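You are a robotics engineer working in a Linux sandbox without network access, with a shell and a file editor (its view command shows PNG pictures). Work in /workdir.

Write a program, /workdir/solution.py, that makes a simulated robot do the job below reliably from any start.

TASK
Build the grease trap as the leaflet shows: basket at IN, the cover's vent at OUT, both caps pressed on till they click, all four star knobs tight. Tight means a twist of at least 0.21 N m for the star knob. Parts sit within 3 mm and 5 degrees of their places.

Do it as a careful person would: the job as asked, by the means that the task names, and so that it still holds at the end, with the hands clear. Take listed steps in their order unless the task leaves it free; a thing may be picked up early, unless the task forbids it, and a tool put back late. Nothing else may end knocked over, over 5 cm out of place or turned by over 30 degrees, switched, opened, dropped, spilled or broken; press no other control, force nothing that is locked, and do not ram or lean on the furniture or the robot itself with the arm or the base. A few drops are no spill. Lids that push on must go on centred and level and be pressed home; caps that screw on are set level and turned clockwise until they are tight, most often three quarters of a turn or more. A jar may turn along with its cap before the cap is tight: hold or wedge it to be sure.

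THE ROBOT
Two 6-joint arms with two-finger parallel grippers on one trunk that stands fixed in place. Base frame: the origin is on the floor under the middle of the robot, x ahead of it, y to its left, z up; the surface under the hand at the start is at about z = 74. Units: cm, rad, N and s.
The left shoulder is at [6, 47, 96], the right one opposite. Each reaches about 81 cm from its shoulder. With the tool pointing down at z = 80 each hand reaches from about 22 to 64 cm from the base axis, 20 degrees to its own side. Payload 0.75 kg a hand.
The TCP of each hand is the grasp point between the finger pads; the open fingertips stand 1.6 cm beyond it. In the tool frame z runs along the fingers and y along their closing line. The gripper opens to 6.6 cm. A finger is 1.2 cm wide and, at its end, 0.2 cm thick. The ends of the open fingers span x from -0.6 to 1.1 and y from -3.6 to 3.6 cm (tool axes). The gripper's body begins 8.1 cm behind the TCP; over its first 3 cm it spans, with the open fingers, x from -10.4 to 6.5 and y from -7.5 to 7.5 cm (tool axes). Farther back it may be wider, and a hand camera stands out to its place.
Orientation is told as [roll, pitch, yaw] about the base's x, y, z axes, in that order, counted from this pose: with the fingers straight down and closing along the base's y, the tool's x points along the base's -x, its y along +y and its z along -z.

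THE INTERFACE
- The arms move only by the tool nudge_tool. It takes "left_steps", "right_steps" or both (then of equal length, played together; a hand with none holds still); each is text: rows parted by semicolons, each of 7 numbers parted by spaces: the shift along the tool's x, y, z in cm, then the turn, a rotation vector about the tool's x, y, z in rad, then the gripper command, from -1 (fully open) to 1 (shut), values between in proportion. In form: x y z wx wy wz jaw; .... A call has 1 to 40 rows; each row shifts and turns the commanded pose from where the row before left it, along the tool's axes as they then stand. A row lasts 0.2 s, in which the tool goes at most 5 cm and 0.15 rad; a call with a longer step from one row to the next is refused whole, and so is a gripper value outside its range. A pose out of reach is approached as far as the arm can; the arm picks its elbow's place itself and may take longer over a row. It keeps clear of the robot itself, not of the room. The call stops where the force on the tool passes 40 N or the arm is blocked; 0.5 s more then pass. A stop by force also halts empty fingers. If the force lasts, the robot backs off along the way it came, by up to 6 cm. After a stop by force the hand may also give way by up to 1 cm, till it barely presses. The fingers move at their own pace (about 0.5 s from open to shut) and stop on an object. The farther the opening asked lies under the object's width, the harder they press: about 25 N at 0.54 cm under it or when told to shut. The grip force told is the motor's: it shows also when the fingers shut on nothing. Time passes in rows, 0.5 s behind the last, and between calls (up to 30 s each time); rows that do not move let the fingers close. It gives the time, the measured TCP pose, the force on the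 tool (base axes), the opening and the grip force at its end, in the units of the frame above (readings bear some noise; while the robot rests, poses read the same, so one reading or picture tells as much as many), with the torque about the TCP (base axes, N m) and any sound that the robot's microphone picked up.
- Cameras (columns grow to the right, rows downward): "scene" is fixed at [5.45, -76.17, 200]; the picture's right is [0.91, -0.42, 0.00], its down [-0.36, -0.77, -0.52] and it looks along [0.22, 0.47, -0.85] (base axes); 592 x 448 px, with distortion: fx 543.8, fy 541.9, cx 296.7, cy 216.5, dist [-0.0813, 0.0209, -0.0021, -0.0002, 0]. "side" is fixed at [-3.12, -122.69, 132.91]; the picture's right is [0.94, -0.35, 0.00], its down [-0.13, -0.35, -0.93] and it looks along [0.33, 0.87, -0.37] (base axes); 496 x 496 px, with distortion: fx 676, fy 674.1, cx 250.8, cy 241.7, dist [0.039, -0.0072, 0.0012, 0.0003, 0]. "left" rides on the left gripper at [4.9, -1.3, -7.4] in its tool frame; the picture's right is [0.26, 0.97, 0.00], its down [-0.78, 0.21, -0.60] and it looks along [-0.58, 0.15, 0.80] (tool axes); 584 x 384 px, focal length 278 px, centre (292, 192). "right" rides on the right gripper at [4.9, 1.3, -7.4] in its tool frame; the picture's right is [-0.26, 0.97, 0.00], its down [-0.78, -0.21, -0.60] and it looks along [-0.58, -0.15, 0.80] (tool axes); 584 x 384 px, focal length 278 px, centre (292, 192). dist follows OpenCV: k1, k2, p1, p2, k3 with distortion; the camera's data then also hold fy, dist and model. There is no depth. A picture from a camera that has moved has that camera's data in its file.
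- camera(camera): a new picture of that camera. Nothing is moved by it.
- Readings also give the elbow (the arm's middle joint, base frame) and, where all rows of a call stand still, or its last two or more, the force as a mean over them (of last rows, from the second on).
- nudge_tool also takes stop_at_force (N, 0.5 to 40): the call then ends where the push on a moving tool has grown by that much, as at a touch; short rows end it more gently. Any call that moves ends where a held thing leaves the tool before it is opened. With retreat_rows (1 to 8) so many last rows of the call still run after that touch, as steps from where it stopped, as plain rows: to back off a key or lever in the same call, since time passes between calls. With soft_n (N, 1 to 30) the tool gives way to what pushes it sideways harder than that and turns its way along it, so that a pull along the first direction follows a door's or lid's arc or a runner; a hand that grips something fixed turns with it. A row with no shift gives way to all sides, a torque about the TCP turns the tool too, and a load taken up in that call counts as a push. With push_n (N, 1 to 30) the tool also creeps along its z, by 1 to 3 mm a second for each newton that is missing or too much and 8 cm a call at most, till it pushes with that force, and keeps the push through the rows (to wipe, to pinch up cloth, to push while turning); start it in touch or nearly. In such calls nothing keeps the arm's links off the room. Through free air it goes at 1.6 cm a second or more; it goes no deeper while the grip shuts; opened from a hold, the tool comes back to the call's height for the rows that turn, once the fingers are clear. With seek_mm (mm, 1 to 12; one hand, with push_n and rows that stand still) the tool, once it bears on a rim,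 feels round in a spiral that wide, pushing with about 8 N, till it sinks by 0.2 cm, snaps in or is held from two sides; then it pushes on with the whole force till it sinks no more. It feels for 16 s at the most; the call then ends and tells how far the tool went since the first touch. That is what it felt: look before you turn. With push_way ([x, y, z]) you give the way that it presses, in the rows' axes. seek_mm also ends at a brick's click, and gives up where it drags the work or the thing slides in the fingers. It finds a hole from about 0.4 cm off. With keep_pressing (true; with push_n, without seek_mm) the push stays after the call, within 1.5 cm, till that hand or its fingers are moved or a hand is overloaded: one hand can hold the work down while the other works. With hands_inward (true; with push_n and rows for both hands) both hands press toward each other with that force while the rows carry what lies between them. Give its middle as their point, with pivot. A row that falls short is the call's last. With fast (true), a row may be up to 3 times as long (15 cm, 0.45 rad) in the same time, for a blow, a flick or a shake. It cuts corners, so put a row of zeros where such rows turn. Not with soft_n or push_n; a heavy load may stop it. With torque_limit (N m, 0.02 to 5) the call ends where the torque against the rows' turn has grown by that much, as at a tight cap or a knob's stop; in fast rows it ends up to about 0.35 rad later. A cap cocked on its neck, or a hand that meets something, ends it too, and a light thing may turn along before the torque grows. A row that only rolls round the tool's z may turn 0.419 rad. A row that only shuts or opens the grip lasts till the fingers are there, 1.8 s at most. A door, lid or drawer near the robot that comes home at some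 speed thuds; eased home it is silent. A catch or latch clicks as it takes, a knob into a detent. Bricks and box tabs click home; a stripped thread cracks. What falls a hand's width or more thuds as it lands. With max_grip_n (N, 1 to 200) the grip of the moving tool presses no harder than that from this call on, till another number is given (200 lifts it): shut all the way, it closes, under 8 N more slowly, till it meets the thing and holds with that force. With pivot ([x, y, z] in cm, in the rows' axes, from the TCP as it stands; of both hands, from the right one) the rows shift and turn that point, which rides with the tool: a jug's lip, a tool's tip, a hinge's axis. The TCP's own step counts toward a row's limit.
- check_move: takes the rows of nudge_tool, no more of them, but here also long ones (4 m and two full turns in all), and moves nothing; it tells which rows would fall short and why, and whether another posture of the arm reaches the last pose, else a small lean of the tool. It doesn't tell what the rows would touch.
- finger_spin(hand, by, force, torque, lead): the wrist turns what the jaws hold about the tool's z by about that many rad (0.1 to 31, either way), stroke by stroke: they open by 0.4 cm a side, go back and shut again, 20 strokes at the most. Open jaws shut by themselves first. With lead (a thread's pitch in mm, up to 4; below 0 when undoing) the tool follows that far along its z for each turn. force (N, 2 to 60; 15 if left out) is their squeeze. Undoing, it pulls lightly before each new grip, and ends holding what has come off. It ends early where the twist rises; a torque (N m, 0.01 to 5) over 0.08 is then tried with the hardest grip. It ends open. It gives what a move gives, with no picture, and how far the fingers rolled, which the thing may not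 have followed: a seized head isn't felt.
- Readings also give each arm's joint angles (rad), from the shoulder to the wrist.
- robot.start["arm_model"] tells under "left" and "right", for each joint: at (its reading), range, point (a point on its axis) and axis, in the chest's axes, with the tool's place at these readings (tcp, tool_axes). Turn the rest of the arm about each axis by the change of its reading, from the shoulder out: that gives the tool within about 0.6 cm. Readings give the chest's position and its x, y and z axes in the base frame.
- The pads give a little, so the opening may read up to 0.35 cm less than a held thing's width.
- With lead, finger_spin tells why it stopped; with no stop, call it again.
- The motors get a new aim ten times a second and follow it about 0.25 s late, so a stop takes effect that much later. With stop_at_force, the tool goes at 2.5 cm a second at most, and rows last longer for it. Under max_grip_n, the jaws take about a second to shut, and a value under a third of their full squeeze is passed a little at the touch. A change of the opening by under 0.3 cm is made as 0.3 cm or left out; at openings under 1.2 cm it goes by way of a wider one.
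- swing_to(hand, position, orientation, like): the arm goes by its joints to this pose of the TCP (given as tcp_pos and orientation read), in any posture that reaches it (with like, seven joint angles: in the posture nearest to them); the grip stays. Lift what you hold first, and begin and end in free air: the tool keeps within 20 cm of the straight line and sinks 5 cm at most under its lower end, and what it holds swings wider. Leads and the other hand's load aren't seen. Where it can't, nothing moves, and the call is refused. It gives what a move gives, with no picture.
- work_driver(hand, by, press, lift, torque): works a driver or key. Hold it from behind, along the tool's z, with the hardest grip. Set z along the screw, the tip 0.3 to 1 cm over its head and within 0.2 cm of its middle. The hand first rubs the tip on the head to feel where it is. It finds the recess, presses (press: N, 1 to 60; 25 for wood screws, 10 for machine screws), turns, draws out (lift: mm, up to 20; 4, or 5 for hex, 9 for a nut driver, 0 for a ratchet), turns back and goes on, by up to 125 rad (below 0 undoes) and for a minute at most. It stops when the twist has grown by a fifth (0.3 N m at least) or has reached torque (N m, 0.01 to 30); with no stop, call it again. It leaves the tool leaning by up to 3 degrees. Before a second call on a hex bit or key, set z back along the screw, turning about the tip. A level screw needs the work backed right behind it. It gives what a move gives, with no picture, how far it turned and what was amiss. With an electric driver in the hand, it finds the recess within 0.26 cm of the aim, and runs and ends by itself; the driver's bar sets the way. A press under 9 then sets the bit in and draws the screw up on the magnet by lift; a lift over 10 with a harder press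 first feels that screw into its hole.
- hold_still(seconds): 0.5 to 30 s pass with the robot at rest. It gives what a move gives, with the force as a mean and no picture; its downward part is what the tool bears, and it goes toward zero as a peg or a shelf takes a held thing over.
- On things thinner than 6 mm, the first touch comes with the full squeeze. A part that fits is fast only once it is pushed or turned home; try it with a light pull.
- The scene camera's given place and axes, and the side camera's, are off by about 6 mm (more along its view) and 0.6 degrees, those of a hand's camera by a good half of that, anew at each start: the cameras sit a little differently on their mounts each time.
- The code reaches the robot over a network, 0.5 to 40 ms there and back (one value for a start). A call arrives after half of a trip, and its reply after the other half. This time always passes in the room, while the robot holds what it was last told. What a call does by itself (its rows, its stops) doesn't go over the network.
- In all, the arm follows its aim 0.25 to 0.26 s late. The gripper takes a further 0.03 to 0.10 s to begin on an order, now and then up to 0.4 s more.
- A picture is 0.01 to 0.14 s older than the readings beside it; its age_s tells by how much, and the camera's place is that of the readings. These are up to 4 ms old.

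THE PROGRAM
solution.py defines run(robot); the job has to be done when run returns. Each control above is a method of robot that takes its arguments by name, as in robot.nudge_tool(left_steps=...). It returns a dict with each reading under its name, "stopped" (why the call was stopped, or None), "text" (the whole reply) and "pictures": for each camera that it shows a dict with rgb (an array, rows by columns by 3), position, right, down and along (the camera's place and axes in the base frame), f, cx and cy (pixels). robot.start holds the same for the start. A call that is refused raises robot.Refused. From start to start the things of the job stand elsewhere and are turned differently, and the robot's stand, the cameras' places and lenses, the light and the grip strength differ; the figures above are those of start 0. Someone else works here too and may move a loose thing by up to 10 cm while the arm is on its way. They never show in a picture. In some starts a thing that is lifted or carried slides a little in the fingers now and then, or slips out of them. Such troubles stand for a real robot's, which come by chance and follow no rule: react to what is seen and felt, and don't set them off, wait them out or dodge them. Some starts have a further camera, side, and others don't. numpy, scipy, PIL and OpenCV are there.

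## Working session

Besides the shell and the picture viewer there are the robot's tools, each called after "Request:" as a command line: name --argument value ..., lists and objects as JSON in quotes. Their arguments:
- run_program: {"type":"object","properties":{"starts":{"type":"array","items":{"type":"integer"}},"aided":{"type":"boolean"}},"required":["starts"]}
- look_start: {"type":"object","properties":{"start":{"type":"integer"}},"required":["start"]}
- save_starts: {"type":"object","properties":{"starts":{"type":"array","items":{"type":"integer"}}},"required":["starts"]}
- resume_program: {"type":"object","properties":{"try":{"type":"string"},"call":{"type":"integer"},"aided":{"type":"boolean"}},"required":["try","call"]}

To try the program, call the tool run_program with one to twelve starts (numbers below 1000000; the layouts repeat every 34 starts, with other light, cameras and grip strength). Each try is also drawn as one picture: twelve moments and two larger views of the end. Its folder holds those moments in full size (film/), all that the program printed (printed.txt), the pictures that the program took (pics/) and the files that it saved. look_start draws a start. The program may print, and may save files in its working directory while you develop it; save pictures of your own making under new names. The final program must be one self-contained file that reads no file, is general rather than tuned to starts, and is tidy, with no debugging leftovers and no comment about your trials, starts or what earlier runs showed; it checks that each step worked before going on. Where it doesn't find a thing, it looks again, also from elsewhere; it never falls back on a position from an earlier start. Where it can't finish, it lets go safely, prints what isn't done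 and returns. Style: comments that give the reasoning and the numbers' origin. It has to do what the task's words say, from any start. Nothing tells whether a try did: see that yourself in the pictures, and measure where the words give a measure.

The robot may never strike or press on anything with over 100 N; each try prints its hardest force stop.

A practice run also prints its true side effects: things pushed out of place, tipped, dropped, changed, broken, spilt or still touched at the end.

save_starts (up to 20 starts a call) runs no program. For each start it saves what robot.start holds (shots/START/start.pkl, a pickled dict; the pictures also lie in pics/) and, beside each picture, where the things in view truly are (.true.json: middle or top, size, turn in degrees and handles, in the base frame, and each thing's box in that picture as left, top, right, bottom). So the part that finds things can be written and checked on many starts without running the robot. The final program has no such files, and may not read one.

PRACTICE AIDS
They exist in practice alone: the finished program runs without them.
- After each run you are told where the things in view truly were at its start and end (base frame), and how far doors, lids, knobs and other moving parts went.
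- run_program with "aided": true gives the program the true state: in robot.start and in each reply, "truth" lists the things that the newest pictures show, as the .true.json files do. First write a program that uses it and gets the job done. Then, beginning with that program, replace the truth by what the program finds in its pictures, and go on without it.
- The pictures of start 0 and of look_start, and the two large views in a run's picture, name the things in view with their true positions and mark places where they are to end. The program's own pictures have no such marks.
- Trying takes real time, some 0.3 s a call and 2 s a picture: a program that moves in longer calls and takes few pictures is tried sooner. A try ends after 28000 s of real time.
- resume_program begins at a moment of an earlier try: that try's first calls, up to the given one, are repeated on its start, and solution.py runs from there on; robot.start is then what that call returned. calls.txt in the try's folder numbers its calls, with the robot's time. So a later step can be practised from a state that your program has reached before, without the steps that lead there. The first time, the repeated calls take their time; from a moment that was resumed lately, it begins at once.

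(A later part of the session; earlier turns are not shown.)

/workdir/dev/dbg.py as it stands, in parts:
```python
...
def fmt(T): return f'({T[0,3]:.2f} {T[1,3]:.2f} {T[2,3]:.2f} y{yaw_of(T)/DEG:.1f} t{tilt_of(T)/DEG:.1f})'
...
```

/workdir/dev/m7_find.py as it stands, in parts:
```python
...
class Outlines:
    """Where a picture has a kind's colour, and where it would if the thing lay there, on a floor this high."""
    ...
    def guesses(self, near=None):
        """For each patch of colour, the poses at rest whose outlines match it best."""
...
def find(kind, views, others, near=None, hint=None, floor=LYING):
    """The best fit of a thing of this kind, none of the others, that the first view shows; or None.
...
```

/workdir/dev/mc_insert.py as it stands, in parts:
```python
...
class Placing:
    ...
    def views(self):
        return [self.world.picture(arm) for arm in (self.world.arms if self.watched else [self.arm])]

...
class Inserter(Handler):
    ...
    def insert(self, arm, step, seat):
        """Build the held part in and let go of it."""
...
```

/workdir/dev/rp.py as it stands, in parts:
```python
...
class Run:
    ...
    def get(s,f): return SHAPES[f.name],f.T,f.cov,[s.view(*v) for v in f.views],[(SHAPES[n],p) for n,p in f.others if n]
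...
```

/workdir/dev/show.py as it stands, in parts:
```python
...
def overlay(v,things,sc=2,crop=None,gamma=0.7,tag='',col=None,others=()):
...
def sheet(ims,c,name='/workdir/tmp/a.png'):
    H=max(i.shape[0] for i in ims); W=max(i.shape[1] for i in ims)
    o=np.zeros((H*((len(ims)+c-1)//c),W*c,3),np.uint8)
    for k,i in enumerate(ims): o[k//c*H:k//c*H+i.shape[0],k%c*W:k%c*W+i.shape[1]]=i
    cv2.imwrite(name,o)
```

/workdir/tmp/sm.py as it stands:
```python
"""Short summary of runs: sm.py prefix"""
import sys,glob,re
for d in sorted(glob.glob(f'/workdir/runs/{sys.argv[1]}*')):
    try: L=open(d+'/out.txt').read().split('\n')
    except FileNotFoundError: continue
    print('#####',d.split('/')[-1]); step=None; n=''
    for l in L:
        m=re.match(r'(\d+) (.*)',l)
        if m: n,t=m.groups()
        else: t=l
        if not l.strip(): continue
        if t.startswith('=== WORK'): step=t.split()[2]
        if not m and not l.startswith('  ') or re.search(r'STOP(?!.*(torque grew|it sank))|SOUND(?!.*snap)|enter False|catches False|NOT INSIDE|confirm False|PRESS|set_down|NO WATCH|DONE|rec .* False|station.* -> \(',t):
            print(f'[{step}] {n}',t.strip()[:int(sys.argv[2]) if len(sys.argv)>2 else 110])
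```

Request:
run_program --starts '[112,113,114,115,116,117,118,119]' --aided true

```text
start 112: the program ran to its end; ended at 2187 s after 1007 calls; force stops 0; side effects: none; picture: runs/037_start112/film.png
truly, at the start (base frame, cm): grease trap tank middle [48.5, 7.3, 81.2], turned 86.0 degrees; strainer basket middle [60.6, -37.9, 80.6], turned 37.0 degrees; weir plate middle [52.5, -13.4, 80.9], turned -90.0 degrees; scum plate middle [52.5, -20.6, 80.9], turned -90.0 degrees; weir plate middle [52.5, -17.0, 80.9], turned -90.0 degrees; scum plate middle [52.5, -24.2, 80.9], turned -90.0 degrees; inlet pipe middle [36.0, -15.9, 79.2], turned -90.0 degrees; outlet tee middle [32.9, -37.9, 77.1], turned -50.0 degrees; grease trap cover middle [50.5, 40.0, 76.8], turned -90.0 degrees; rodding cap middle [32.5, 35.5, 75.9], turned 180.0 degrees; star knob middle [36.2, 51.6, 75.6], turned 88.0 degrees; star knob middle [38.8, 58.9, 74.8], turned -1.0 degrees; star knob middle [37.5, 44.4, 75.6], turned 180.0 degrees; star knob middle [30.5, 48.8, 75.6], turned -2.0 degrees; vent cap middle [36.6, 27.9, 75.6], turned -92.0 degrees; trap parts board middle [45.0, -23.9, 79.1], turned -90.0 degrees
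truly, at the end (base frame, cm): grease trap tank middle [34.2, 15.2, 81.2], turned -2.0 degrees; strainer basket middle [25.6, 15.6, 80.3], turned 177.0 degrees; weir plate middle [36.0, 15.3, 80.5], turned -2.0 degrees; scum plate middle [38.8, 15.0, 80.5], turned -2.0 degrees; weir plate middle [30.2, 15.5, 80.5], turned -2.0 degrees; scum plate middle [33.0, 15.2, 80.5], turned -2.0 degrees; inlet pipe middle [21.4, 15.7, 83.6], turned -3.0 degrees; outlet tee middle [45.8, 14.7, 81.2], turned -2.0 degrees; grease trap cover middle [34.2, 15.3, 89.0], turned -2.0 degrees; rodding cap middle [43.7, 14.8, 85.4], turned -152.0 degrees; star knob middle [43.8, 5.9, 88.3], turned -68.0 degrees; star knob middle [23.8, 6.7, 88.3], turned -78.0 degrees; star knob middle [44.5, 23.7, 88.3], turned 139.0 degrees; star knob middle [24.5, 24.5, 88.3], turned -62.0 degrees; vent cap middle [43.8, 14.9, 88.7], turned -95.0 degrees

start 113: the program ran to its end; ended at 231 s after 80 calls; force stops 0; side effects: none; picture: runs/037_start113/film.png
truly, at the start (base frame, cm): grease trap tank middle [59.1, -7.9, 81.2], turned 1.0 degrees; strainer basket middle [60.8, -45.1, 80.7], turned 79.0 degrees; weir plate middle [62.4, -28.4, 80.9], turned -94.0 degrees; scum plate middle [61.9, -35.6, 80.9], turned -94.0 degrees; weir plate middle [62.2, -32.0, 80.9], turned -94.0 degrees; scum plate middle [61.6, -39.2, 80.9], turned -94.0 degrees; inlet pipe middle [45.8, -29.6, 79.2], turned -94.0 degrees; outlet tee middle [42.0, -64.0, 76.3], turned 132.0 degrees; grease trap cover middle [69.6, 23.9, 76.8], turned -108.0 degrees; rodding cap middle [40.7, 21.1, 75.9], turned -21.0 degrees; star knob middle [55.1, 44.5, 74.8], turned 61.0 degrees;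 star knob middle [41.6, 44.1, 74.8], turned -75.0 degrees; star knob middle [48.9, 29.3, 75.6], turned 154.0 degrees; star knob middle [42.6, 33.8, 75.6], turned -70.0 degrees; vent cap middle [46.6, 12.3, 75.6], turned 28.0 degrees
truly, at the end (base frame, cm): grease trap tank middle [59.1, -7.9, 81.2], turned 1.0 degrees; strainer basket middle [60.8, -45.1, 80.7], turned 79.0 degrees; weir plate middle [62.4, -28.4, 80.9], turned -94.0 degrees; scum plate middle [61.9, -35.6, 80.9], turned -94.0 degrees; weir plate middle [62.2, -32.0, 80.9], turned -94.0 degrees; scum plate middle [61.6, -39.2, 80.9], turned -94.0 degrees; inlet pipe middle [45.8, -29.6, 79.2], turned -94.0 degrees; outlet tee middle [42.0, -64.0, 76.3], turned 132.0 degrees; grease trap cover middle [69.6, 23.9, 76.8], turned -108.0 degrees; rodding cap middle [40.7, 21.1, 75.9], turned -21.0 degrees; star knob middle [55.1, 44.5, 74.8], turned 61.0 degrees; star knob middle [41.6, 44.1, 74.8], turned -75.0 degrees; star knob middle [48.9, 29.3, 75.6], turned 154.0 degrees; star knob middle [42.6, 33.8, 75.6], turned -70.0 degrees; vent cap middle [46.6, 12.3, 75.6], turned 28.0 degrees; lid board middle [55.1, 25.0, 74.4], turned -90.0 degrees

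start 114: the program ran to its end; ended at 1531 s after 675 calls; force stops 0; side effects: none; picture: runs/037_start114/film.png
truly, at the start (base frame, cm): grease trap tank middle [55.1, -7.7, 81.2], turned -92.0 degrees; strainer basket middle [62.5, -56.8, 80.3], turned -60.0 degrees; weir plate middle [62.5, -28.4, 80.9], turned -90.0 degrees; scum plate middle [62.5, -35.6, 80.9], turned -90.0 degrees; weir plate middle [62.5, -32.0, 80.9], turned -90.0 degrees; scum plate middle [62.5, -39.2, 80.9], turned -90.0 degrees; inlet pipe middle [46.0, -30.9, 79.2], turned -90.0 degrees; outlet tee middle [48.1, -49.7, 80.3], turned 126.0 degrees; grease trap cover middle [60.5, 25.0, 76.8], turned -90.0 degrees; rodding cap middle [43.0, 19.7, 75.9], turned 68.0 degrees; star knob middle [44.9, 37.1, 75.6], turned 174.0 degrees; star knob middle [46.4, 43.7, 74.8], turned 105.0 degrees; star knob middle [45.6, 31.9, 75.6], turned 174.0 degrees; star knob middle [41.3, 29.4, 75.6], turned 180.0 degrees; vent cap middle [39.7, 10.2, 75.2], turned 8.0 degrees; trap parts board middle [55.0, -38.9, 79.1], turned -90.0 degrees
truly, at the end (base frame, cm): grease trap tank middle [54.5, -7.8, 81.2], turned -76.0 degrees; strainer basket middle [52.6, 0.7, 80.3], turned -76.0 degrees; weir plate middle [55.1, -9.4, 80.5], turned -76.0 degrees; scum plate middle [55.7, -12.3, 80.5], turned -76.0 degrees; weir plate middle [53.7, -3.8, 80.5], turned -76.0 degrees; scum plate middle [54.4, -6.7, 80.5], turned -76.0 degrees; inlet pipe middle [51.5, 4.8, 83.6], turned 104.0 degrees; outlet tee middle [57.3, -19.1, 81.2], turned -75.0 degrees; grease trap cover middle [60.5, 25.0, 76.8], turned -90.0 degrees; rodding cap middle [56.8, -17.1, 85.4], turned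 -114.0 degrees; star knob middle [44.9, 37.1, 75.6], turned 174.0 degrees; star knob middle [46.4, 43.7, 74.8], turned 105.0 degrees; star knob middle [45.6, 31.9, 75.6], turned 174.0 degrees; star knob middle [41.3, 29.4, 75.6], turned 180.0 degrees; vent cap middle [39.7, 10.2, 75.2], turned 8.0 degrees; trap parts board middle [55.0, -38.9, 79.1], turned -90.0 degrees

start 115: the program ran to its end; ended at 2050 s after 958 calls; force stops 0; side effects: none; picture: runs/037_start115/film.png
truly, at the start (base frame, cm): grease trap tank middle [48.4, -7.4, 81.2], turned -5.0 degrees; strainer basket middle [59.8, -48.5, 80.7], turned 162.0 degrees; weir plate middle [52.1, -28.1, 80.9], turned -91.0 degrees; scum plate middle [52.0, -35.3, 80.9], turned -91.0 degrees; weir plate middle [52.1, -31.7, 80.9], turned -91.0 degrees; scum plate middle [52.0, -38.9, 80.9], turned -91.0 degrees; inlet pipe middle [35.6, -30.3, 79.2], turned -91.0 degrees; outlet tee middle [49.9, -49.7, 77.7], turned 13.0 degrees; grease trap cover middle [49.9, 24.6, 76.8], turned -92.0 degrees; rodding cap middle [34.2, 21.2, 75.9], turned 4.0 degrees; star knob middle [40.7, 44.9, 74.8], turned -142.0 degrees; star knob middle [31.7, 43.9, 74.8], turned 118.0 degrees; star knob middle [36.0, 30.7, 75.6], turned -173.0 degrees; star knob middle [30.9, 29.7, 75.6], turned 178.0 degrees; vent cap middle [33.5, 14.2, 75.6], turned 178.0 degrees; lid board middle [44.4, 24.8, 74.4], turned -92.0 degrees
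truly, at the end (base frame, cm): grease trap tank middle [39.2, -6.3, 81.2], turned 122.0 degrees; strainer basket middle [43.9, -13.6, 80.3], turned -58.0 degrees; weir plate middle [41.5, -9.7, 80.5], turned 122.0 degrees; scum plate middle [36.8, -2.4, 80.5], turned 122.0 degrees; weir plate middle [38.2, -4.9, 80.5], turned 122.0 degrees; scum plate middle [39.7, -7.3, 80.5], turned 122.0 degrees; inlet pipe middle [46.1, -17.3, 83.6], turned 122.0 degrees; outlet tee middle [33.1, 3.6, 81.2], turned 122.0 degrees; grease trap cover middle [39.3, -6.4, 89.0], turned 122.0 degrees; rodding cap middle [34.2, 1.8, 85.4], turned -90.0 degrees; star knob middle [37.0, -19.5, 88.3], turned 86.0 degrees; star knob middle [52.1, -10.1, 88.3], turned -123.0 degrees; star knob middle [41.5, 6.8, 88.3], turned 120.0 degrees; star knob middle [26.4, -2.5, 88.3], turned 148.0 degrees; vent cap middle [34.2, 1.8, 88.7], turned 149.0 degrees

start 116: the program ran to its end; ended at 2168 s after 997 calls; force stops 0; side effects: none; picture: runs/037_start116/film.png
truly, at the start (base frame, cm): grease trap tank middle [45.8, -1.7, 81.2], turned -102.0 degrees; strainer basket middle [64.7, -45.4, 80.7], turned -107.0 degrees; weir plate middle [57.1, -23.0, 80.9], turned -91.0 degrees; scum plate middle [57.0, -30.2, 80.9], turned -91.0 degrees; weir plate middle [57.1, -26.6, 80.9], turned -91.0 degrees; scum plate middle [57.0, -33.8, 80.9], turned -91.0 degrees; inlet pipe middle [40.6, -25.3, 79.2], turned -91.0 degrees; outlet tee middle [46.9, -53.1, 76.8], turned 33.0 degrees; grease trap cover middle [60.3, 28.8, 76.8], turned 166.0 degrees; rodding cap middle [37.5, 25.5, 75.9], turned 180.0 degrees; star knob middle [42.5, 41.0, 75.6], turned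 180.0 degrees; star knob middle [33.0, 41.0, 75.1], turned -90.0 degrees; star knob middle [42.5, 34.4, 75.6], turned 180.0 degrees; star knob middle [34.2, 31.1, 75.6], turned -73.0 degrees; vent cap middle [36.1, 16.7, 75.6], turned -72.0 degrees; lid board middle [50.0, 30.0, 74.4], turned -90.0 degrees
truly, at the end (base frame, cm): grease trap tank middle [47.2, -1.6, 81.2], turned 125.0 degrees; strainer basket middle [52.3, -8.6, 80.3], turned -54.0 degrees; weir plate middle [49.6, -4.9, 80.5], turned -55.0 degrees; scum plate middle [44.4, 2.3, 80.5], turned -55.0 degrees; weir plate middle [46.2, -0.1, 80.5], turned -55.0 degrees; scum plate middle [47.8, -2.5, 80.5], turned -55.0 degrees; inlet pipe middle [54.7, -12.1, 83.6], turned -55.0 degrees; outlet tee middle [40.4, 8.0, 81.2], turned 125.0 degrees; grease trap cover middle [47.3, -1.6, 89.0], turned 125.0 degrees; rodding cap middle [41.7, 6.3, 85.4], turned 169.0 degrees; star knob middle [45.7, -14.9, 88.3], turned -56.0 degrees; star knob middle [34.1, 1.4, 88.3], turned 30.0 degrees; star knob middle [48.7, 11.7, 88.3], turned 96.0 degrees; star knob middle [60.2, -4.6, 88.3], turned 122.0 degrees; vent cap middle [41.8, 6.2, 88.7], turned 68.0 degrees

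start 117: the program ran to its end; ended at 291 s after 85 calls; force stops 0; side effects: none; picture: runs/037_start117/film.png
truly, at the start (base frame, cm): grease trap tank middle [49.1, -3.8, 81.2], turned 165.0 degrees; strainer basket middle [67.5, -42.2, 80.6], turned -102.0 degrees; weir plate middle [57.5, -23.4, 80.9], turned -90.0 degrees; scum plate middle [57.5, -30.6, 80.9], turned -90.0 degrees; weir plate middle [57.5, -27.0, 80.9], turned -90.0 degrees; scum plate middle [57.5, -34.2, 80.9], turned -90.0 degrees; inlet pipe middle [41.0, -25.9, 79.2], turned -90.0 degrees; outlet tee middle [50.0, -53.6, 76.3], turned -151.0 degrees; grease trap cover middle [55.4, 28.9, 76.8], turned -92.0 degrees; rodding cap middle [34.1, 26.6, 75.9], turned 36.0 degrees; star knob middle [44.8, 49.2, 74.8], turned 86.0 degrees; star knob middle [37.4, 49.1, 74.8], turned -154.0 degrees; star knob middle [41.7, 30.9, 75.6], turned 126.0 degrees; star knob middle [39.3, 39.8, 75.6], turned -90.0 degrees; vent cap middle [40.4, 14.9, 75.4], turned -129.0 degrees; lid board middle [49.9, 29.1, 74.4], turned -92.0 degrees
truly, at the end (base frame, cm): grease trap tank middle [49.1, -3.8, 81.2], turned 165.0 degrees; strainer basket middle [67.5, -42.2, 80.6], turned -102.0 degrees; weir plate middle [57.5, -23.4, 80.9], turned -90.0 degrees; scum plate middle [57.5, -30.6, 80.9], turned -90.0 degrees; weir plate middle [57.5, -27.0, 80.9], turned -90.0 degrees; scum plate middle [57.5, -34.2, 80.9], turned -90.0 degrees; inlet pipe middle [41.0, -25.9, 79.2], turned -90.0 degrees; outlet tee middle [50.0, -53.6, 76.3], turned -151.0 degrees; grease trap cover middle [55.4, 28.9, 76.8], turned -92.0 degrees; rodding cap middle [34.1, 26.6, 75.9],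 turned 36.0 degrees; star knob middle [44.8, 49.2, 74.8], turned 86.0 degrees; star knob middle [37.4, 49.1, 74.8], turned -154.0 degrees; star knob middle [41.7, 30.9, 75.6], turned 126.0 degrees; star knob middle [39.3, 39.8, 75.6], turned -90.0 degrees; vent cap middle [40.4, 14.9, 75.4], turned -129.0 degrees; lid board middle [49.9, 29.1, 74.4], turned -92.0 degrees

start 118: the program ran to its end; ended at 269 s after 86 calls; force stops 0; side effects: none; picture: runs/037_start118/film.png
truly, at the start (base frame, cm): grease trap tank middle [44.8, 5.1, 81.2], turned -86.0 degrees; strainer basket middle [59.9, -35.8, 80.7], turned -142.0 degrees; weir plate middle [52.5, -13.4, 80.9], turned -90.0 degrees; scum plate middle [52.5, -20.6, 80.9], turned -90.0 degrees; weir plate middle [52.5, -17.0, 80.9], turned -90.0 degrees; scum plate middle [52.5, -24.2, 80.9], turned -90.0 degrees; inlet pipe middle [36.0, -15.9, 79.2], turned -90.0 degrees; outlet tee middle [28.8, -35.4, 76.8], turned 92.0 degrees; grease trap cover middle [50.5, 40.0, 76.8], turned -90.0 degrees; rodding cap middle [32.5, 35.5, 75.9], turned 180.0 degrees; star knob middle [36.3, 59.4, 74.8], turned -79.0 degrees; star knob middle [29.7, 58.6, 74.8], turned 65.0 degrees; star knob middle [36.6, 47.5, 75.6], turned 176.0 degrees; star knob middle [29.3, 44.1, 75.6], turned -38.0 degrees; vent cap middle [31.5, 28.4, 75.6], turned 179.0 degrees; lid board middle [45.0, 40.0, 74.4], turned -90.0 degrees
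truly, at the end (base frame, cm): grease trap tank middle [44.8, 5.1, 81.2], turned -86.0 degrees; strainer basket middle [59.9, -35.8, 80.7], turned -142.0 degrees; weir plate middle [52.5, -13.4, 80.9], turned -90.0 degrees; scum plate middle [52.5, -20.6, 80.9], turned -90.0 degrees; weir plate middle [52.5, -17.0, 80.9], turned -90.0 degrees; scum plate middle [52.5, -24.2, 80.9], turned -90.0 degrees; inlet pipe middle [36.0, -15.9, 79.2], turned -90.0 degrees; outlet tee middle [28.8, -35.4, 76.8], turned 92.0 degrees; grease trap cover middle [50.5, 40.0, 76.8], turned -90.0 degrees; rodding cap middle [32.5, 35.5, 75.9], turned 180.0 degrees; star knob middle [36.3, 59.4, 74.8], turned -79.0 degrees; star knob middle [29.7, 58.6, 74.8], turned 65.0 degrees; star knob middle [36.6, 47.5, 75.6], turned 176.0 degrees; star knob middle [29.3, 44.1, 75.6], turned -38.0 degrees; vent cap middle [31.5, 28.4, 75.6], turned 179.0 degrees; trap leaflet middle [87.1, 19.3, 87.3], turned -94.0 degrees

start 119: the program ran to its end; ended at 2091 s after 968 calls; force stops 0; side effects: none; picture: runs/037_start119/film.png
truly, at the start (base frame, cm): grease trap tank middle [49.5, -6.6, 81.2], turned -48.0 degrees; strainer basket middle [59.6, -56.9, 79.9], turned 89.0 degrees; weir plate middle [52.5, -28.4, 80.9], turned -90.0 degrees; scum plate middle [52.5, -35.6, 80.9], turned -90.0 degrees; weir plate middle [52.5, -32.0, 80.9], turned -90.0 degrees; scum plate middle [52.5, -39.2, 80.9], turned -90.0 degrees; inlet pipe middle [36.0, -30.9, 79.2], turned -90.0 degrees; outlet tee middle [35.7, -62.4, 76.8], turned -89.0 degrees; grease trap cover middle [56.0, 25.2, 76.8], turned 3.0 degrees; rodding cap middle [34.8, 20.5, 75.9], turned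 -112.0 degrees; star knob middle [38.6, 42.4, 74.8], turned 99.0 degrees; star knob middle [31.5, 45.0, 74.8], turned -148.0 degrees; star knob middle [37.5, 29.4, 75.6], turned 180.0 degrees; star knob middle [31.3, 29.4, 75.6], turned 180.0 degrees; vent cap middle [36.4, 13.7, 75.6], turned 168.0 degrees; lid board middle [45.0, 25.0, 74.4], turned -90.0 degrees
truly, at the end (base frame, cm): grease trap tank middle [39.5, -6.5, 81.2], turned 125.0 degrees; strainer basket middle [44.5, -13.6, 80.3], turned -55.0 degrees; weir plate middle [41.9, -9.8, 80.5], turned 125.0 degrees; scum plate middle [36.7, -2.7, 80.5], turned 125.0 degrees; weir plate middle [38.3, -5.1, 80.5], turned 125.0 degrees; scum plate middle [40.1, -7.5, 80.5], turned 125.0 degrees; inlet pipe middle [46.9, -17.0, 83.6], turned 125.0 degrees; outlet tee middle [32.7, 3.0, 81.2], turned 126.0 degrees; grease trap cover middle [39.6, -6.5, 89.0], turned 125.0 degrees; rodding cap middle [33.9, 1.3, 85.4], turned 131.0 degrees; star knob middle [52.5, -9.6, 88.3], turned -122.0 degrees; star knob middle [38.0, -19.9, 88.3], turned -89.0 degrees; star knob middle [26.4, -3.5, 88.3], turned 154.0 degrees; star knob middle [41.0, 6.8, 88.3], turned -176.0 degrees; vent cap middle [34.1, 1.3, 88.7], turned 128.0 degrees
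```

```bash
cd /workdir; python tmp/sm.py 037 130 | awk 'length($0)>0' | cut -c1-140
```

```text
##### 037_start112
[0] 53 station (48.8,7.6,86) -> (36.0,-0.5,0)
[6] 336 NOT INSIDE
[7] 361 station (35.7,-1.1,-1) -> (34.5,16.0,0)
[12] 840 catches False (-0.13 -0.09 2.13 y-33.9 t0.7) [ 1.3  1.5 -3.9] drift [0. 0.]
[12] 862 catches False (-0.29 0.32 1.97 y-34.5 t0.4) [ 1.6  0.2 -3. ] drift [-0.04 -0.13]
[12] 876 catches False (-0.13 -0.10 1.86 y-34.6 t0.9) [ 1.5 -1.3 -2.6] drift [ 0.04 -0.12]
[13] 1007 DONE 2187.3
##### 037_start113
[None] 80 m1_geom.Setback: not found: cover
##### 037_start114
[0] 54 station (54.9,-7.9,-92) -> (46.5,-9.5,-70)
[4] 224 enter False height 12.31 (-0.24 0.57 12.31 y-0.6 t2.1) [-0.4  0.  13. ]
[5] 272 NOT INSIDE
[5] 272 inlet pipe: the right arm does not reach that far
[5] 281 inlet pipe: as it is held, the inlet pipe does not reach its place
[5] 284 set_down (45.49 -31.17 76.02 y-90.0 t0.2)
[5] 331 confirm False 0.36 n651 (-0.16 0.23 0.27 y0.4 t0.4) E[-0.28 -0.3   0.16] Y108 T0 | tank (47.25 -9.03 74.25 y-72.7 t0.3) E[-0.15 -0
[5] 331 inlet pipe: the tank is no longer where it was
[7] 380 station (47.2,-9.1,-73) -> (48.0,-2.0,-180)
[8] 434 station (47.2,-1.5,179) -> (52.5,-3.5,-20)
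[8] 455 rec tank False (52.08 -8.00 74.20 y-68.2 t0.0) E[-2.42 -0.2   0.1 ] Y-76 T0
[8] 455 cover: the tank is nowhere to be seen
[8] 487 rec tank False (52.08 -8.00 74.20 y-68.2 t0.0) E[-2.42 -0.2   0.1 ] Y-76 T0
[8] 487 cover: the tank is nowhere to be seen
[8] 519 rec tank False (52.08 -8.00 74.20 y-68.2 t0.0) E[-2.42 -0.2   0.1 ] Y-76 T0
[8] 519 cover: the tank is nowhere to be seen
[8] 551 rec tank False (52.08 -8.00 74.20 y-68.2 t0.0) E[-2.42 -0.2   0.1 ] Y-76 T0
[8] 551 cover: the tank is nowhere to be seen
[8] 583 rec tank False (52.08 -8.00 74.20 y-68.2 t0.0) E[-2.42 -0.2   0.1 ] Y-76 T0
[8] 583 cover: the tank is nowhere to be seen
[8] 615 rec tank False (52.08 -8.00 74.20 y-68.2 t0.0) E[-2.42 -0.2   0.1 ] Y-76 T0
[8] 615 cover: the tank is nowhere to be seen
[8] 647 rec tank False (52.08 -8.00 74.20 y-68.2 t0.0) E[-2.42 -0.2   0.1 ] Y-76 T0
[8] 647 cover: the tank is nowhere to be seen
[8] 675 m1_geom.Setback: 7 tries were in vain
##### 037_start115
[0] 56 station (48.2,-7.2,-6) -> (39.0,-5.0,-40)
[7] 322 station (39.1,-5.0,-41) -> (33.0,-3.5,-90)
[11] 643 station (33.3,-3.6,-92) -> (39.0,-6.5,120)
[13] 958 DONE 2049.8
##### 037_start116
[0] 53 station (46.5,-2.3,-103) -> (40.5,-5.0,100)
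[6] 328 confirm False 0.34 n689 (-0.04 -0.05 0.04 y-0.2 t0.3) E[ 0.85 -0.43  0.13] Y99 T0 | tank (41.06 -5.02 74.09 y98.5 t0.3) E[ 0.58 -0
[6] 328 outlet tee: the tank is no longer where it was
[8] 378 station (41.2,-5.0,98) -> (43.5,4.0,0)
[9] 434 station (42.9,4.3,1) -> (45.0,-2.0,-50)
[11] 682 station (44.8,-2.3,-49) -> (48.0,-2.0,140)
[12] 834 station (48.0,-2.1,143) -> (48.0,-2.0,120)
[13] 997 DONE 2168.1
##### 037_start117
[None] 85 m1_geom.Setback: not found: star knob, star knob, star knob
##### 037_start118
[None] 86 m1_geom.Setback: not found: star knob, star knob
##### 037_start119
[0] 58 station (49.7,-6.5,-48) -> (40.5,-5.0,-30)
[6] 276 station (40.2,-5.2,-31) -> (34.5,-3.5,-90)
[9] 489 star knob: the tank is no longer where it was
[9] 497 station (35.3,-4.3,-93) -> (34.5,-3.5,-90)
[10] 586 station (34.2,-3.2,-90) -> (39.0,-6.5,120)
[13] 968 DONE 2090.6
```

```bash
cd /workdir; for s in 113 117 118; do echo "## $s"; grep -e found -e Setback runs/037_start$s/out.txt | cut -c1-120; done
```

```text
## 113
41  found full rack (53.88 -38.21 73.71 y-94.0 t0.3) E[-0.26  0.22 -0.  ] Y-94 T0
41  found basket (60.62 -45.04 74.50 y79.4 t0.2) E[-0.16  0.07 -0.3 ] Y79 T0
41  found outlet tee (41.68 -62.63 76.37 y132.1 t88.9) E[-0.19  0.04 -0.25] Y132 T90
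49  found board (54.68 25.20 73.80 y90.2 t0.2) E[-0.42  0.2   0.  ] Y-90 T0
49  found rodding cap (40.40 21.19 74.48 y15.0 t1.8) E[-0.33  0.06 -0.27] Y-21 T0
49  found vent cap (46.30 12.49 74.56 y15.0 t2.6) E[-0.31  0.16 -0.24] Y28 T0
49  found star knob (48.40 29.44 74.62 y35.1 t2.5) E[-0.47  0.13 -0.18] Y154 T0
49  found star knob (41.05 44.17 73.91 y45.9 t3.7) E[-0.51  0.11 -0.09] Y-75 T0
49  found star knob (42.00 34.03 74.59 y49.8 t5.6) E[-0.56  0.16 -0.21] Y-70 T0
49  found star knob (54.53 44.74 73.91 y1.3 t3.0) E[-0.55  0.21 -0.09] Y61 T0
    raise Setback(f"not found: {', '.join(missing)}")
m1_geom.Setback: not found: cover
## 117
43  found full rack (49.91 -33.85 73.97 y-90.1 t0.5) E[-0.09  0.08 -0.  ] Y-90 T0
45  found basket (66.78 -42.00 74.37 y78.1 t7.3) E[ 0.02  0.14 -0.38] Y-102 T7
45  found outlet tee (48.52 -53.36 76.48 y-150.9 t90.2) E[-0.16  0.06 -0.2 ] Y-151 T90
53  found cover (55.40 28.86 74.72 y-92.1 t0.2) E[ 0.   -0.04 -0.05] Y-92 T0
53  found board (49.48 28.94 73.43 y87.2 t2.0) E[-0.42 -0.16  0.  ] Y-92 T0
55  found rodding cap (33.91 26.60 74.46 y15.0 t2.7) E[-0.14  0.01 -0.29] Y36 T0
55  found vent cap (40.38 15.20 74.47 y12.4 t27.8) E[-0.03 -0.08 -0.23] Y-129 T32
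55  found star knob (41.47 30.99 74.64 y66.4 t8.2) E[-0.13  0.05 -0.16] Y126 T0
    raise Setback(f"not found: {', '.join(missing)}")
m1_geom.Setback: not found: star knob, star knob, star knob
## 118
41  found full rack (45.08 -23.89 73.97 y-90.6 t0.4) E[ 0.07 -0.03 -0.  ] Y-90 T0
41  found basket (59.89 -35.82 74.68 y37.2 t0.3) E[ 0.01 -0.   -0.12] Y-142 T0
41  found outlet tee (29.24 -34.79 75.64 y91.9 t57.8) E[-0.07  0.26  0.07] Y92 T58
49  found cover (51.02 40.02 74.61 y-90.2 t0.4) E[ 0.53  0.01 -0.16] Y-90 T0
49  found board (40.54 40.07 73.50 y89.7 t1.1) truth?
49  found rodding cap (32.98 35.70 74.66 y0.0 t2.8) E[ 0.49  0.15 -0.09] Y180 T0
51  found vent cap (31.83 28.50 74.33 y15.1 t6.3) E[ 0.41  0.06 -0.48] Y179 T0
51  found star knob (29.75 44.19 74.74 y23.5 t4.2) E[ 0.49  0.13 -0.06] Y-38 T0
51  found star knob (30.01 58.86 73.73 y6.8 t12.4) E[ 0.47  0.2  -0.29] Y65 T0
    raise Setback(f"not found: {', '.join(missing)}")
m1_geom.Setback: not found: star knob, star knob
```

```bash
cd /workdir; export OMP_NUM_THREADS=1; cat > tmp/t56.py <<'E'
import sys; sys.path.insert(0,'dev')
from rp import *
# usage: run kind call [views]
R=Run(sys.argv[1]); K=KINDS[sys.argv[2]]; ims=[]
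f=[f for f in R.fits if f.n<=int(sys.argv[3])][-1]; sh,T,cov,views,others=R.get(f); print(f.n,f.by,f.name,len(views),[n for n,p in f.others])
if f.name=='star knob' and f.res and len(sys.argv)>5: others=others+[(sh,f.res[0])]
for v in [views[int(k)] for k in sys.argv[4].split(',')]:
    o=Outlines(v,K,others); G=list(o.guesses()); r=find(K,[v],others); print('guesses',len(G),r and (fmt(r.pose),round(r.share,2),round(r.merit,2)))
    v2=copy(v); v2.rgb=v.rgb.copy(); v2.rgb[o.mask]+=[0,90,0]; v2.rgb[~o.known]*=[1,0.6,0.6]; v2.rgb=v2.rgb.clip(0,255)
    ims.append(overlay(v2,[(K.shape,r.pose)] if r else [],1.2,None,tag=''))
sheet(ims,2)
E
python tmp/t56.py 037_start117 "star knob" 55 0,1,2,3 x
```

```text
55 agreed star knob 5 ['tank', 'rack', 'inlet pipe', 'weir plate', 'weir plate', 'scum plate', 'scum plate', 'basket', 'outlet tee', 'cover', 'board', 'rodding cap', 'vent cap', 'star knob']
guesses 16 ('(37.45 49.16 74.17 y25.6 t0.9)', np.float64(0.51), np.float64(0.46))
guesses 20 ('(44.61 49.19 74.15 y26.4 t5.4)', np.float64(0.45), np.float64(0.39))
guesses 20 ('(44.97 49.12 74.46 y26.8 t13.9)', np.float64(0.61), np.float64(0.56))
guesses 20 ('(44.79 48.95 74.16 y27.0 t2.2)', np.float64(0.47), np.float64(0.42))
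```

View /workdir/tmp/a.png

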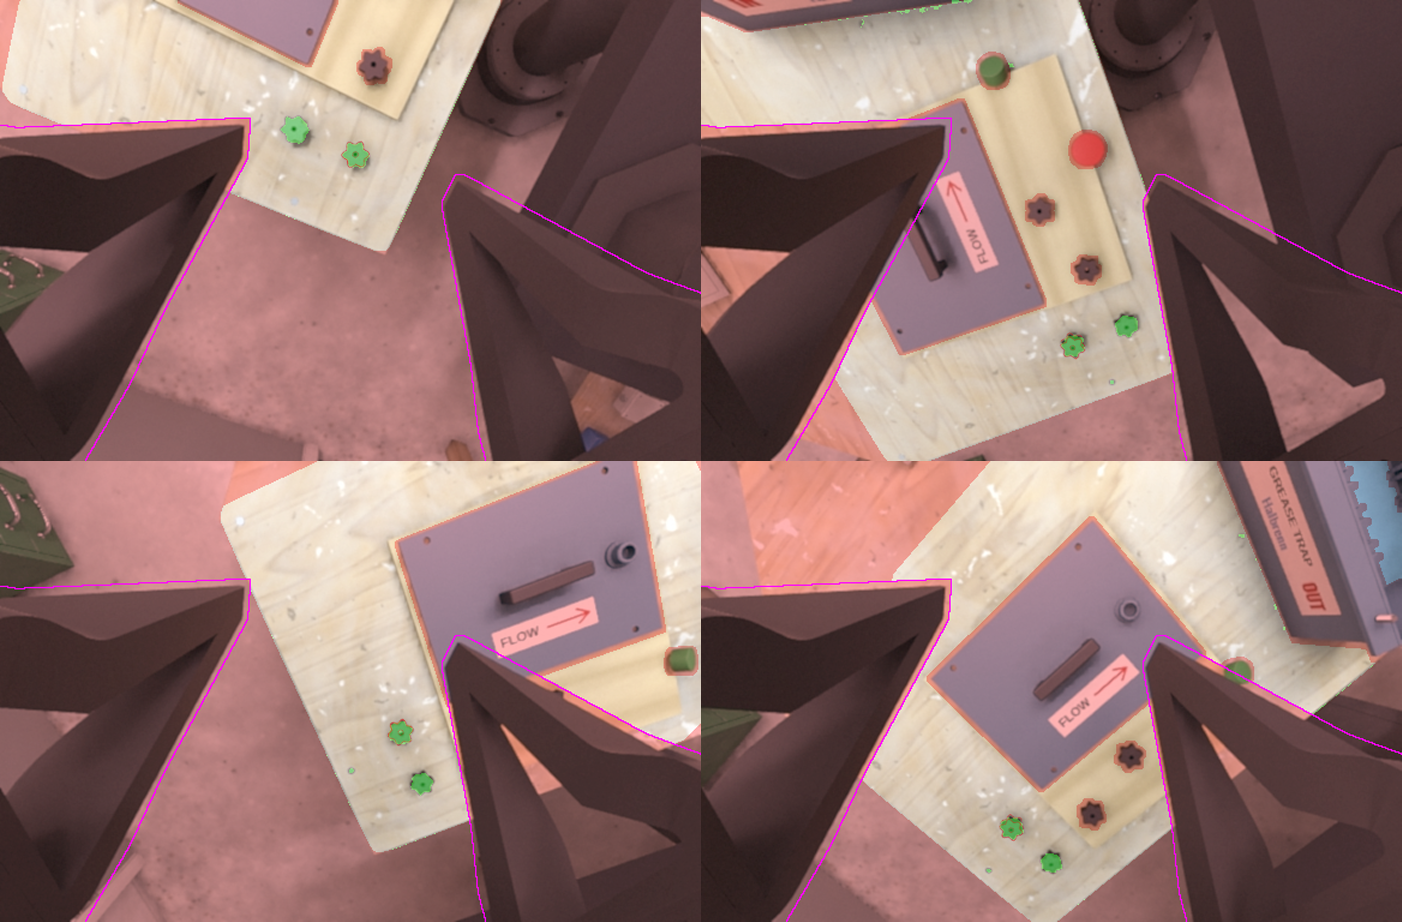

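```bash
cd /workdir && ls dev tmp | head -120 && wc dev/m*_*.py && cat dev/m7_find.py
```

```text
dev:
__pycache__
base.py
dbg.py
drv.py
head.txt
lab.py
m1_geom.py
m2_shape.py
m3_parts.py
m4_vision.py
m5_arm.py
m6_calib.py
m7_find.py
m8_world.py
m9_plan.py
ma_station.py
mb_handle.py
mc_insert.py
md_knob.py
me_main.py
offline.py
parfit.py
parts0.py
replay.py
rp.py
show.py

tmp:
T.pkl
a.png
b.png
b1.png
b2.png
b3.png
build.py
cal.pkl
col.pkl
crop.py
dev_bak0
dev_bak1
dev_bak2
dev_bak3
dev_bak4
e1.py
e2.py
ed.py
lg.py
m0.png
m1.png
m2.png
m2_like.py
m3.png
mk.py
mont.py
mt.py
o1.txt
o2.txt
ov.py
plot.py
sm.py
stations.pkl
t1.py
t10.py
t11.py
t12.py
t13.py
t14.py
t15.py
t16.py
t17.py
t2.py
t20.py
t21.py
t22.py
t23.py
t3.py
t30.py
t31.py
t32.py
t33.py
t34.py
t35.py
t36.py
t37.py
t38.py
t39.py
t4.py
t40.py
t41.py
t42.py
t43.py
t5.py
t50.py
t51.py
t52.py
t53.py
t54.py
t55.py
t56.py
t6.py
t7.py
t8.py
t9.py
tab.py
tab2.py
tab3.py
tankP.pkl
tankP2.pkl
tankT.pkl
    99    322   2355 dev/m1_geom.py
   123    837   6592 dev/m2_shape.py
   117    938   6190 dev/m3_parts.py
   209   1482  11556 dev/m4_vision.py
   301   2148  15770 dev/m5_arm.py
    86    554   4684 dev/m6_calib.py
   178   1501  11201 dev/m7_find.py
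   297   1855  15619 dev/m8_world.py
   211   1682  13171 dev/m9_plan.py
   152   1041   8873 dev/ma_station.py
   121    750   6659 dev/mb_handle.py
   334   2234  17758 dev/mc_insert.py
   139    986   7661 dev/md_knob.py
   118    474   5159 dev/me_main.py
  2485  16804 133248 total
from m6_calib import *
# ======================================================================================
# Finding: a part's colour tells where it is, its outline how it lies, its edges the exact pose.
# ======================================================================================
LYING = TABLE + 0.4                             # loose things lie on the table, or 0.8 cm higher on a board


def rest_poses(shape, turns):
    """The ways in which a shape with this many like sides can lie on the plane z = 0."""
    grid = shape.middle + shape.half * np.random.default_rng(0).uniform(-1, 1, (20000, 3))
    weight = grid[shape.depth(grid) > 0].mean(0)
    planes = ConvexHull(shape.corners).equations
    heights = -(planes[:, :3] @ weight + planes[:, 3])
    downs, poses = [], []
    for k in np.argsort(heights):
        down = planes[k, :3]
        # It stays on a face if its centre of weight is over that face, or all but.
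        if ((planes[:, :3] @ (weight + heights[k] * down) + planes[:, 3]).max() < 0.02
                and all(down @ rot(Z * n * 2 * np.pi / turns) @ d < 0.97 for d in downs for n in range(turns))):
            downs.append(down)
            axis = unit(np.cross(down, -Z)) if abs(down[2]) < 0.9999 else X
            poses.append(frame(rot(axis * np.arccos(np.clip(-down[2], -1, 1))), -planes[k, 3] * Z))
    return poses


class Kind:
    """What a sort of thing looks like. It is the same after 1 / turns of a turn about its z."""

    def __init__(self, name, colour, turns, tumbles=True, painted=None):
        self.name, self.colour, self.turns, self.shape = name, colour, turns, SHAPES[name]
        self.rests = rest_poses(self.shape, turns) if tumbles else [np.eye(4)]
        self.bodies = [solid.corners for solid in self.shape.solids]
        self.painted = painted or self.bodies
        # For keeping clear of other things: points 1.2 cm apart on its edges, and 2.5 cm apart in between.
        grids = np.vstack([list(product(*(np.linspace(a, b, int((b - a) / 2.5) + 2) for a, b in zip(c.min(0), c.max(0)))))
                           for c in self.bodies])
        points = np.vstack([self.shape.points, grids[self.shape.depth(grids) > -0.01]])
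        self.balls = np.pad(points[np.unique(np.floor(points / 1.2), axis=0, return_index=True)[1]], ((0, 0), (0, 1)))


def rack_slot(k):
    return shift(RACK_SLOTS[k], 7.5, 0.8)


RACK_STAND = shift(-8.0, -9.0, 2.0)
PLATES = ("weir plate", "weir plate", "scum plate", "scum plate")       # as they come in the rack
SHAPES["full rack"] = joined([(SHAPES["rack"], np.eye(4)),
                              *((SHAPES[name], rack_slot(k)) for k, name in enumerate(PLATES))], 0.7)
KINDS = {kind.name: kind for kind in (
    Kind("tank", "blue", 1, False, [solid.corners for solid in (box(-13, 13, -8, 8, 0, RIM),
                                                                 box(-13, 13, -9.9, 9.9, RIM - 0.4, RIM))]),
    Kind("closed tank", "blue", 1, False), Kind("cover", "blue", 1, False),
    Kind("full rack", "yellow", 1, False, [solid.corners for solid in SHAPES["full rack"].solids[-6:]]),
    Kind("rack", "plywood", 1, False), Kind("board", "plywood", 2, False),
    Kind("basket", "orange", 2), Kind("weir plate", "pale", 2), Kind("scum plate", "yellow", 2),
    Kind("inlet pipe", "grey", 2), Kind("outlet tee", "dark", 1), Kind("star knob", "dark", 6),
    Kind("rodding cap", "red", 12), Kind("vent cap", "green", 12))}


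def in_work_area(points):
    """The hands reach no farther; the leaflet and the box of cloths with their like colours lie beyond."""
    return (points[..., 0] > 20) & (points[..., 0] < 77) & (np.abs(points[..., 1]) < 72)


def colours(view):
    """Masks by colour ratios, which neither shade nor exposure changes. The limits lie midway between the
    kit's colours; the greys are told from the table's wood as this picture shows it."""
    r, g, b = np.log(cv2.GaussianBlur(view.rgb, (0, 0), 0.8) + 10).transpose(2, 0, 1)
    red, blue, warm, value = r - g, b - g, r - b, view.rgb.mean(2)
    masks = {"blue": binary_fill_holes(warm < -0.2),            # tank and cover bear white labels
             "green": (red < -0.2) & (blue < -0.2), "red": (red > 0.5) & (blue > -0.35 * red),
             "orange": (red > 0.33) & (blue < -0.3 * red) & (blue > -1.9 * red),
             "yellow": (red > 0) & (blue < -0.5) & (blue < -2.3 * red)}
    spots = view.on_plane(np.indices(value.shape)[::-1].transpose(1, 2, 0), TABLE)
    wood = view.free & in_work_area(spots) & (warm > 0.15) & (warm < 0.65) & (red > 0) & (value > 60)
    tone, light = (np.percentile(warm[wood], 40), np.percentile(value[wood], 60)) if wood.any() else (0.25, 180)
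    wood &= (warm > 0.62 * tone) & (value > 0.6 * light)
    wood = cv2.morphologyEx(wood.astype(np.uint8), cv2.MORPH_OPEN, np.ones((5, 5), np.uint8))
    table = np.zeros_like(wood)                 # the floor beyond it is grey as well
    if wood.any():
        cv2.fillConvexPoly(table, cv2.convexHull(cv2.findNonZero(wood)), 1)
        masks["plywood"] = (wood > 0) & (cv2.blur(blue, (5, 5)) < np.percentile(blue[wood > 0], 75) - 0.07)
    masks["table"] = table > 0
    plain = (warm > -0.2) & (red > -0.2) & (red < 0.3)
    masks["grey"] = plain & ((warm < 0.45 * tone) | (warm < 0.9 * tone) & (value < 0.58 * light))
    masks["dark"], masks["pale"] = masks["grey"] & (value < 0.8 * light), masks["grey"] & (value > 0.6 * light)
    return masks


class Outlines:
    """Where a picture has a kind's colour, and where it would if the thing lay there, on a floor this high."""

    def __init__(self, view, kind, others, floor=LYING):
        self.view, self.kind, self.floor = view, kind, floor
        if view.colours is None:
            view.colours = colours(view)
        bodies = [apply(T, solid.corners) for shape, T in others for solid in shape.solids]
        above = [body for body in bodies if body[:, 2].max() > floor + 0.7]
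        under = view.silhouette([body for body in bodies if abs(body[:, 2].max() - floor) < 0.7]) > 0
        self.known = view.free & (cv2.dilate(view.silhouette(above), np.ones((5, 5), np.uint8)) == 0)
        if floor > LYING:
            self.known &= under
        elif kind.colour in ("dark", "grey", "pale"):
            self.known &= under | view.colours["table"]
        self.mask = self.known & view.colours.get(kind.colour, False)

    def match(self, T):
        """The share of the outline at T that can be seen, and how well this and the colour cover each other."""
        outline = self.view.silhouette([apply(T, corners) for corners in self.kind.painted])
        rim = 2 * int(0.2 * np.sqrt(outline.sum())) + 1
        around = cv2.dilate(outline, np.ones((rim, rim), np.uint8)) > 0
        seen = self.known & (outline > 0)
        return seen.sum() / max(outline.sum(), 1), (seen & self.mask).sum() / max((seen | around & self.mask).sum(), 1)

    def guesses(self, near=None):
        """For each patch of colour, the poses at rest whose outlines match it best."""
        view, kind = self.view, self.kind
        corners = np.vstack(kind.painted)
        middle, radius = (corners.min(0) + corners.max(0)) / 2, norm(np.ptp(corners, axis=0)) / 2
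        floor = TABLE if kind.name.endswith(("tank", "rack", "board")) else self.floor
        rests = [(n, turn(Z * yaw) @ rest) for n, rest in enumerate(kind.rests)
                 for yaw in np.arange(0, 2 * np.pi / (kind.turns if abs(rest[2, 2]) > 0.99 else 1) - 0.01, np.pi / 12)]
        joined = cv2.dilate(self.mask.astype(np.uint8), np.ones((31, 31) if kind.colour == "plywood" else (3, 3)))
        count, labels, stats, centres = cv2.connectedComponentsWithStats(joined)
        for k in 1 + np.argsort(-stats[1:, cv2.CC_STAT_AREA]):
            spot = view.on_plane(centres[k], floor + apply(kind.rests[0], middle)[2])
            size = radius * view.f[0] / ((spot - view.pose[:3, 3]) @ view.pose[:3, 2])
            blob = self.mask & (labels == k)
            if (not in_work_area(spot) or not 0.25 * size ** 2 < blob.sum() < 9 * size ** 2 or size < 5
                    or near is not None and norm(spot[:2] - near[:2]) > radius + 2):
                continue
            # Patch and outlines are drawn at a scale that makes the thing 40 pixels across.
            scale = 20 / size
            warp = np.c_[scale * np.eye(2), 48 - scale * centres[k]]
            patch, known = (cv2.warpAffine(cv2.GaussianBlur(a.astype(np.float32), (0, 0), 0.4 / scale), warp, (97, 97))
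                            for a in (blob, self.known))
            scored = []
            for n, rest in rests:
                height = floor + apply(rest, middle)[2]
                at = view.on_plane(centres[k], height) - rest[:3, :3] @ middle
                outline = np.zeros((61, 61), np.uint8)
                for body in kind.painted:
                    pixels = (view.project(body @ rest[:3, :3].T + at) - centres[k]) * scale + 30
                    cv2.fillConvexPoly(outline, cv2.convexHull(np.rint(16 * pixels).astype(np.int32)), 1, shift=4)
                both, seen = (cv2.matchTemplate(a, outline.astype(np.float32), cv2.TM_CCORR) for a in (patch, known))
                overlaps = both / (seen + patch.sum() - both + 0.1 * (outline.sum() - seen))
                for _ in range(4 if blob.sum() > 1.15 * outline.sum() / scale ** 2 else 1):     # two things as one patch
                    _, overlap, _, best = cv2.minMaxLoc(overlaps)
                    cv2.circle(overlaps, best, 4, 0, -1)
                    at = view.on_plane(centres[k] + (np.array(best) - 18) / scale, height) - rest[:3, :3] @ middle
                    scored.append((overlap, n, frame(rest[:3, :3], at)))
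            scored.sort(key=lambda entry: -entry[0])
            room = [10] if len(kind.rests) == 1 else [2] * len(kind.rests)
            for overlap, n, T in scored:
                if room[n] and overlap > max(0.3, 0.78 * scored[0][0]):
                    room[n] -= 1
                    yield T


def find(kind, views, others, near=None, hint=None, floor=LYING):
    """The best fit of a thing of this kind, none of the others, that the first view shows; or None.
    `near` limits the search to that place, and `hint` is a pose to try besides those at rest."""
    view, best = views[0], None
    outlines = Outlines(view, kind, others, floor)
    cov = spread(0.3 + 0.05 * kind.shape.radius, 0.4, 7 if len(kind.rests) > 1 else 1, 7)
    if view.arm is None:
        cov = cov + spread(0.8, 0.5, 0.7, 0)
    elif not view.arm.calibrated:
        cov = cov + spread(2, 2, 4, 0)
    for T in [*([] if hint is None else [hint]), *outlines.guesses(near)]:
        found = fit(kind.shape, T, cov, views, others, keep=2)
        if found and found.count > 25:
            seen, overlap = outlines.match(found.pose)
            # A small round part looks much the same from all sides; it is more likely to stand than to lie.
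            found.merit = found.share * overlap ** 0.5 * min(seen / 0.6, 1) * (1 if tilt_of(found.pose) < 0.5 else 0.87)
            if found.share > 0.35 and seen > 0.35 and overlap > 0.35 and (best is None or found.merit > best.merit):
                best = found
    return best
```

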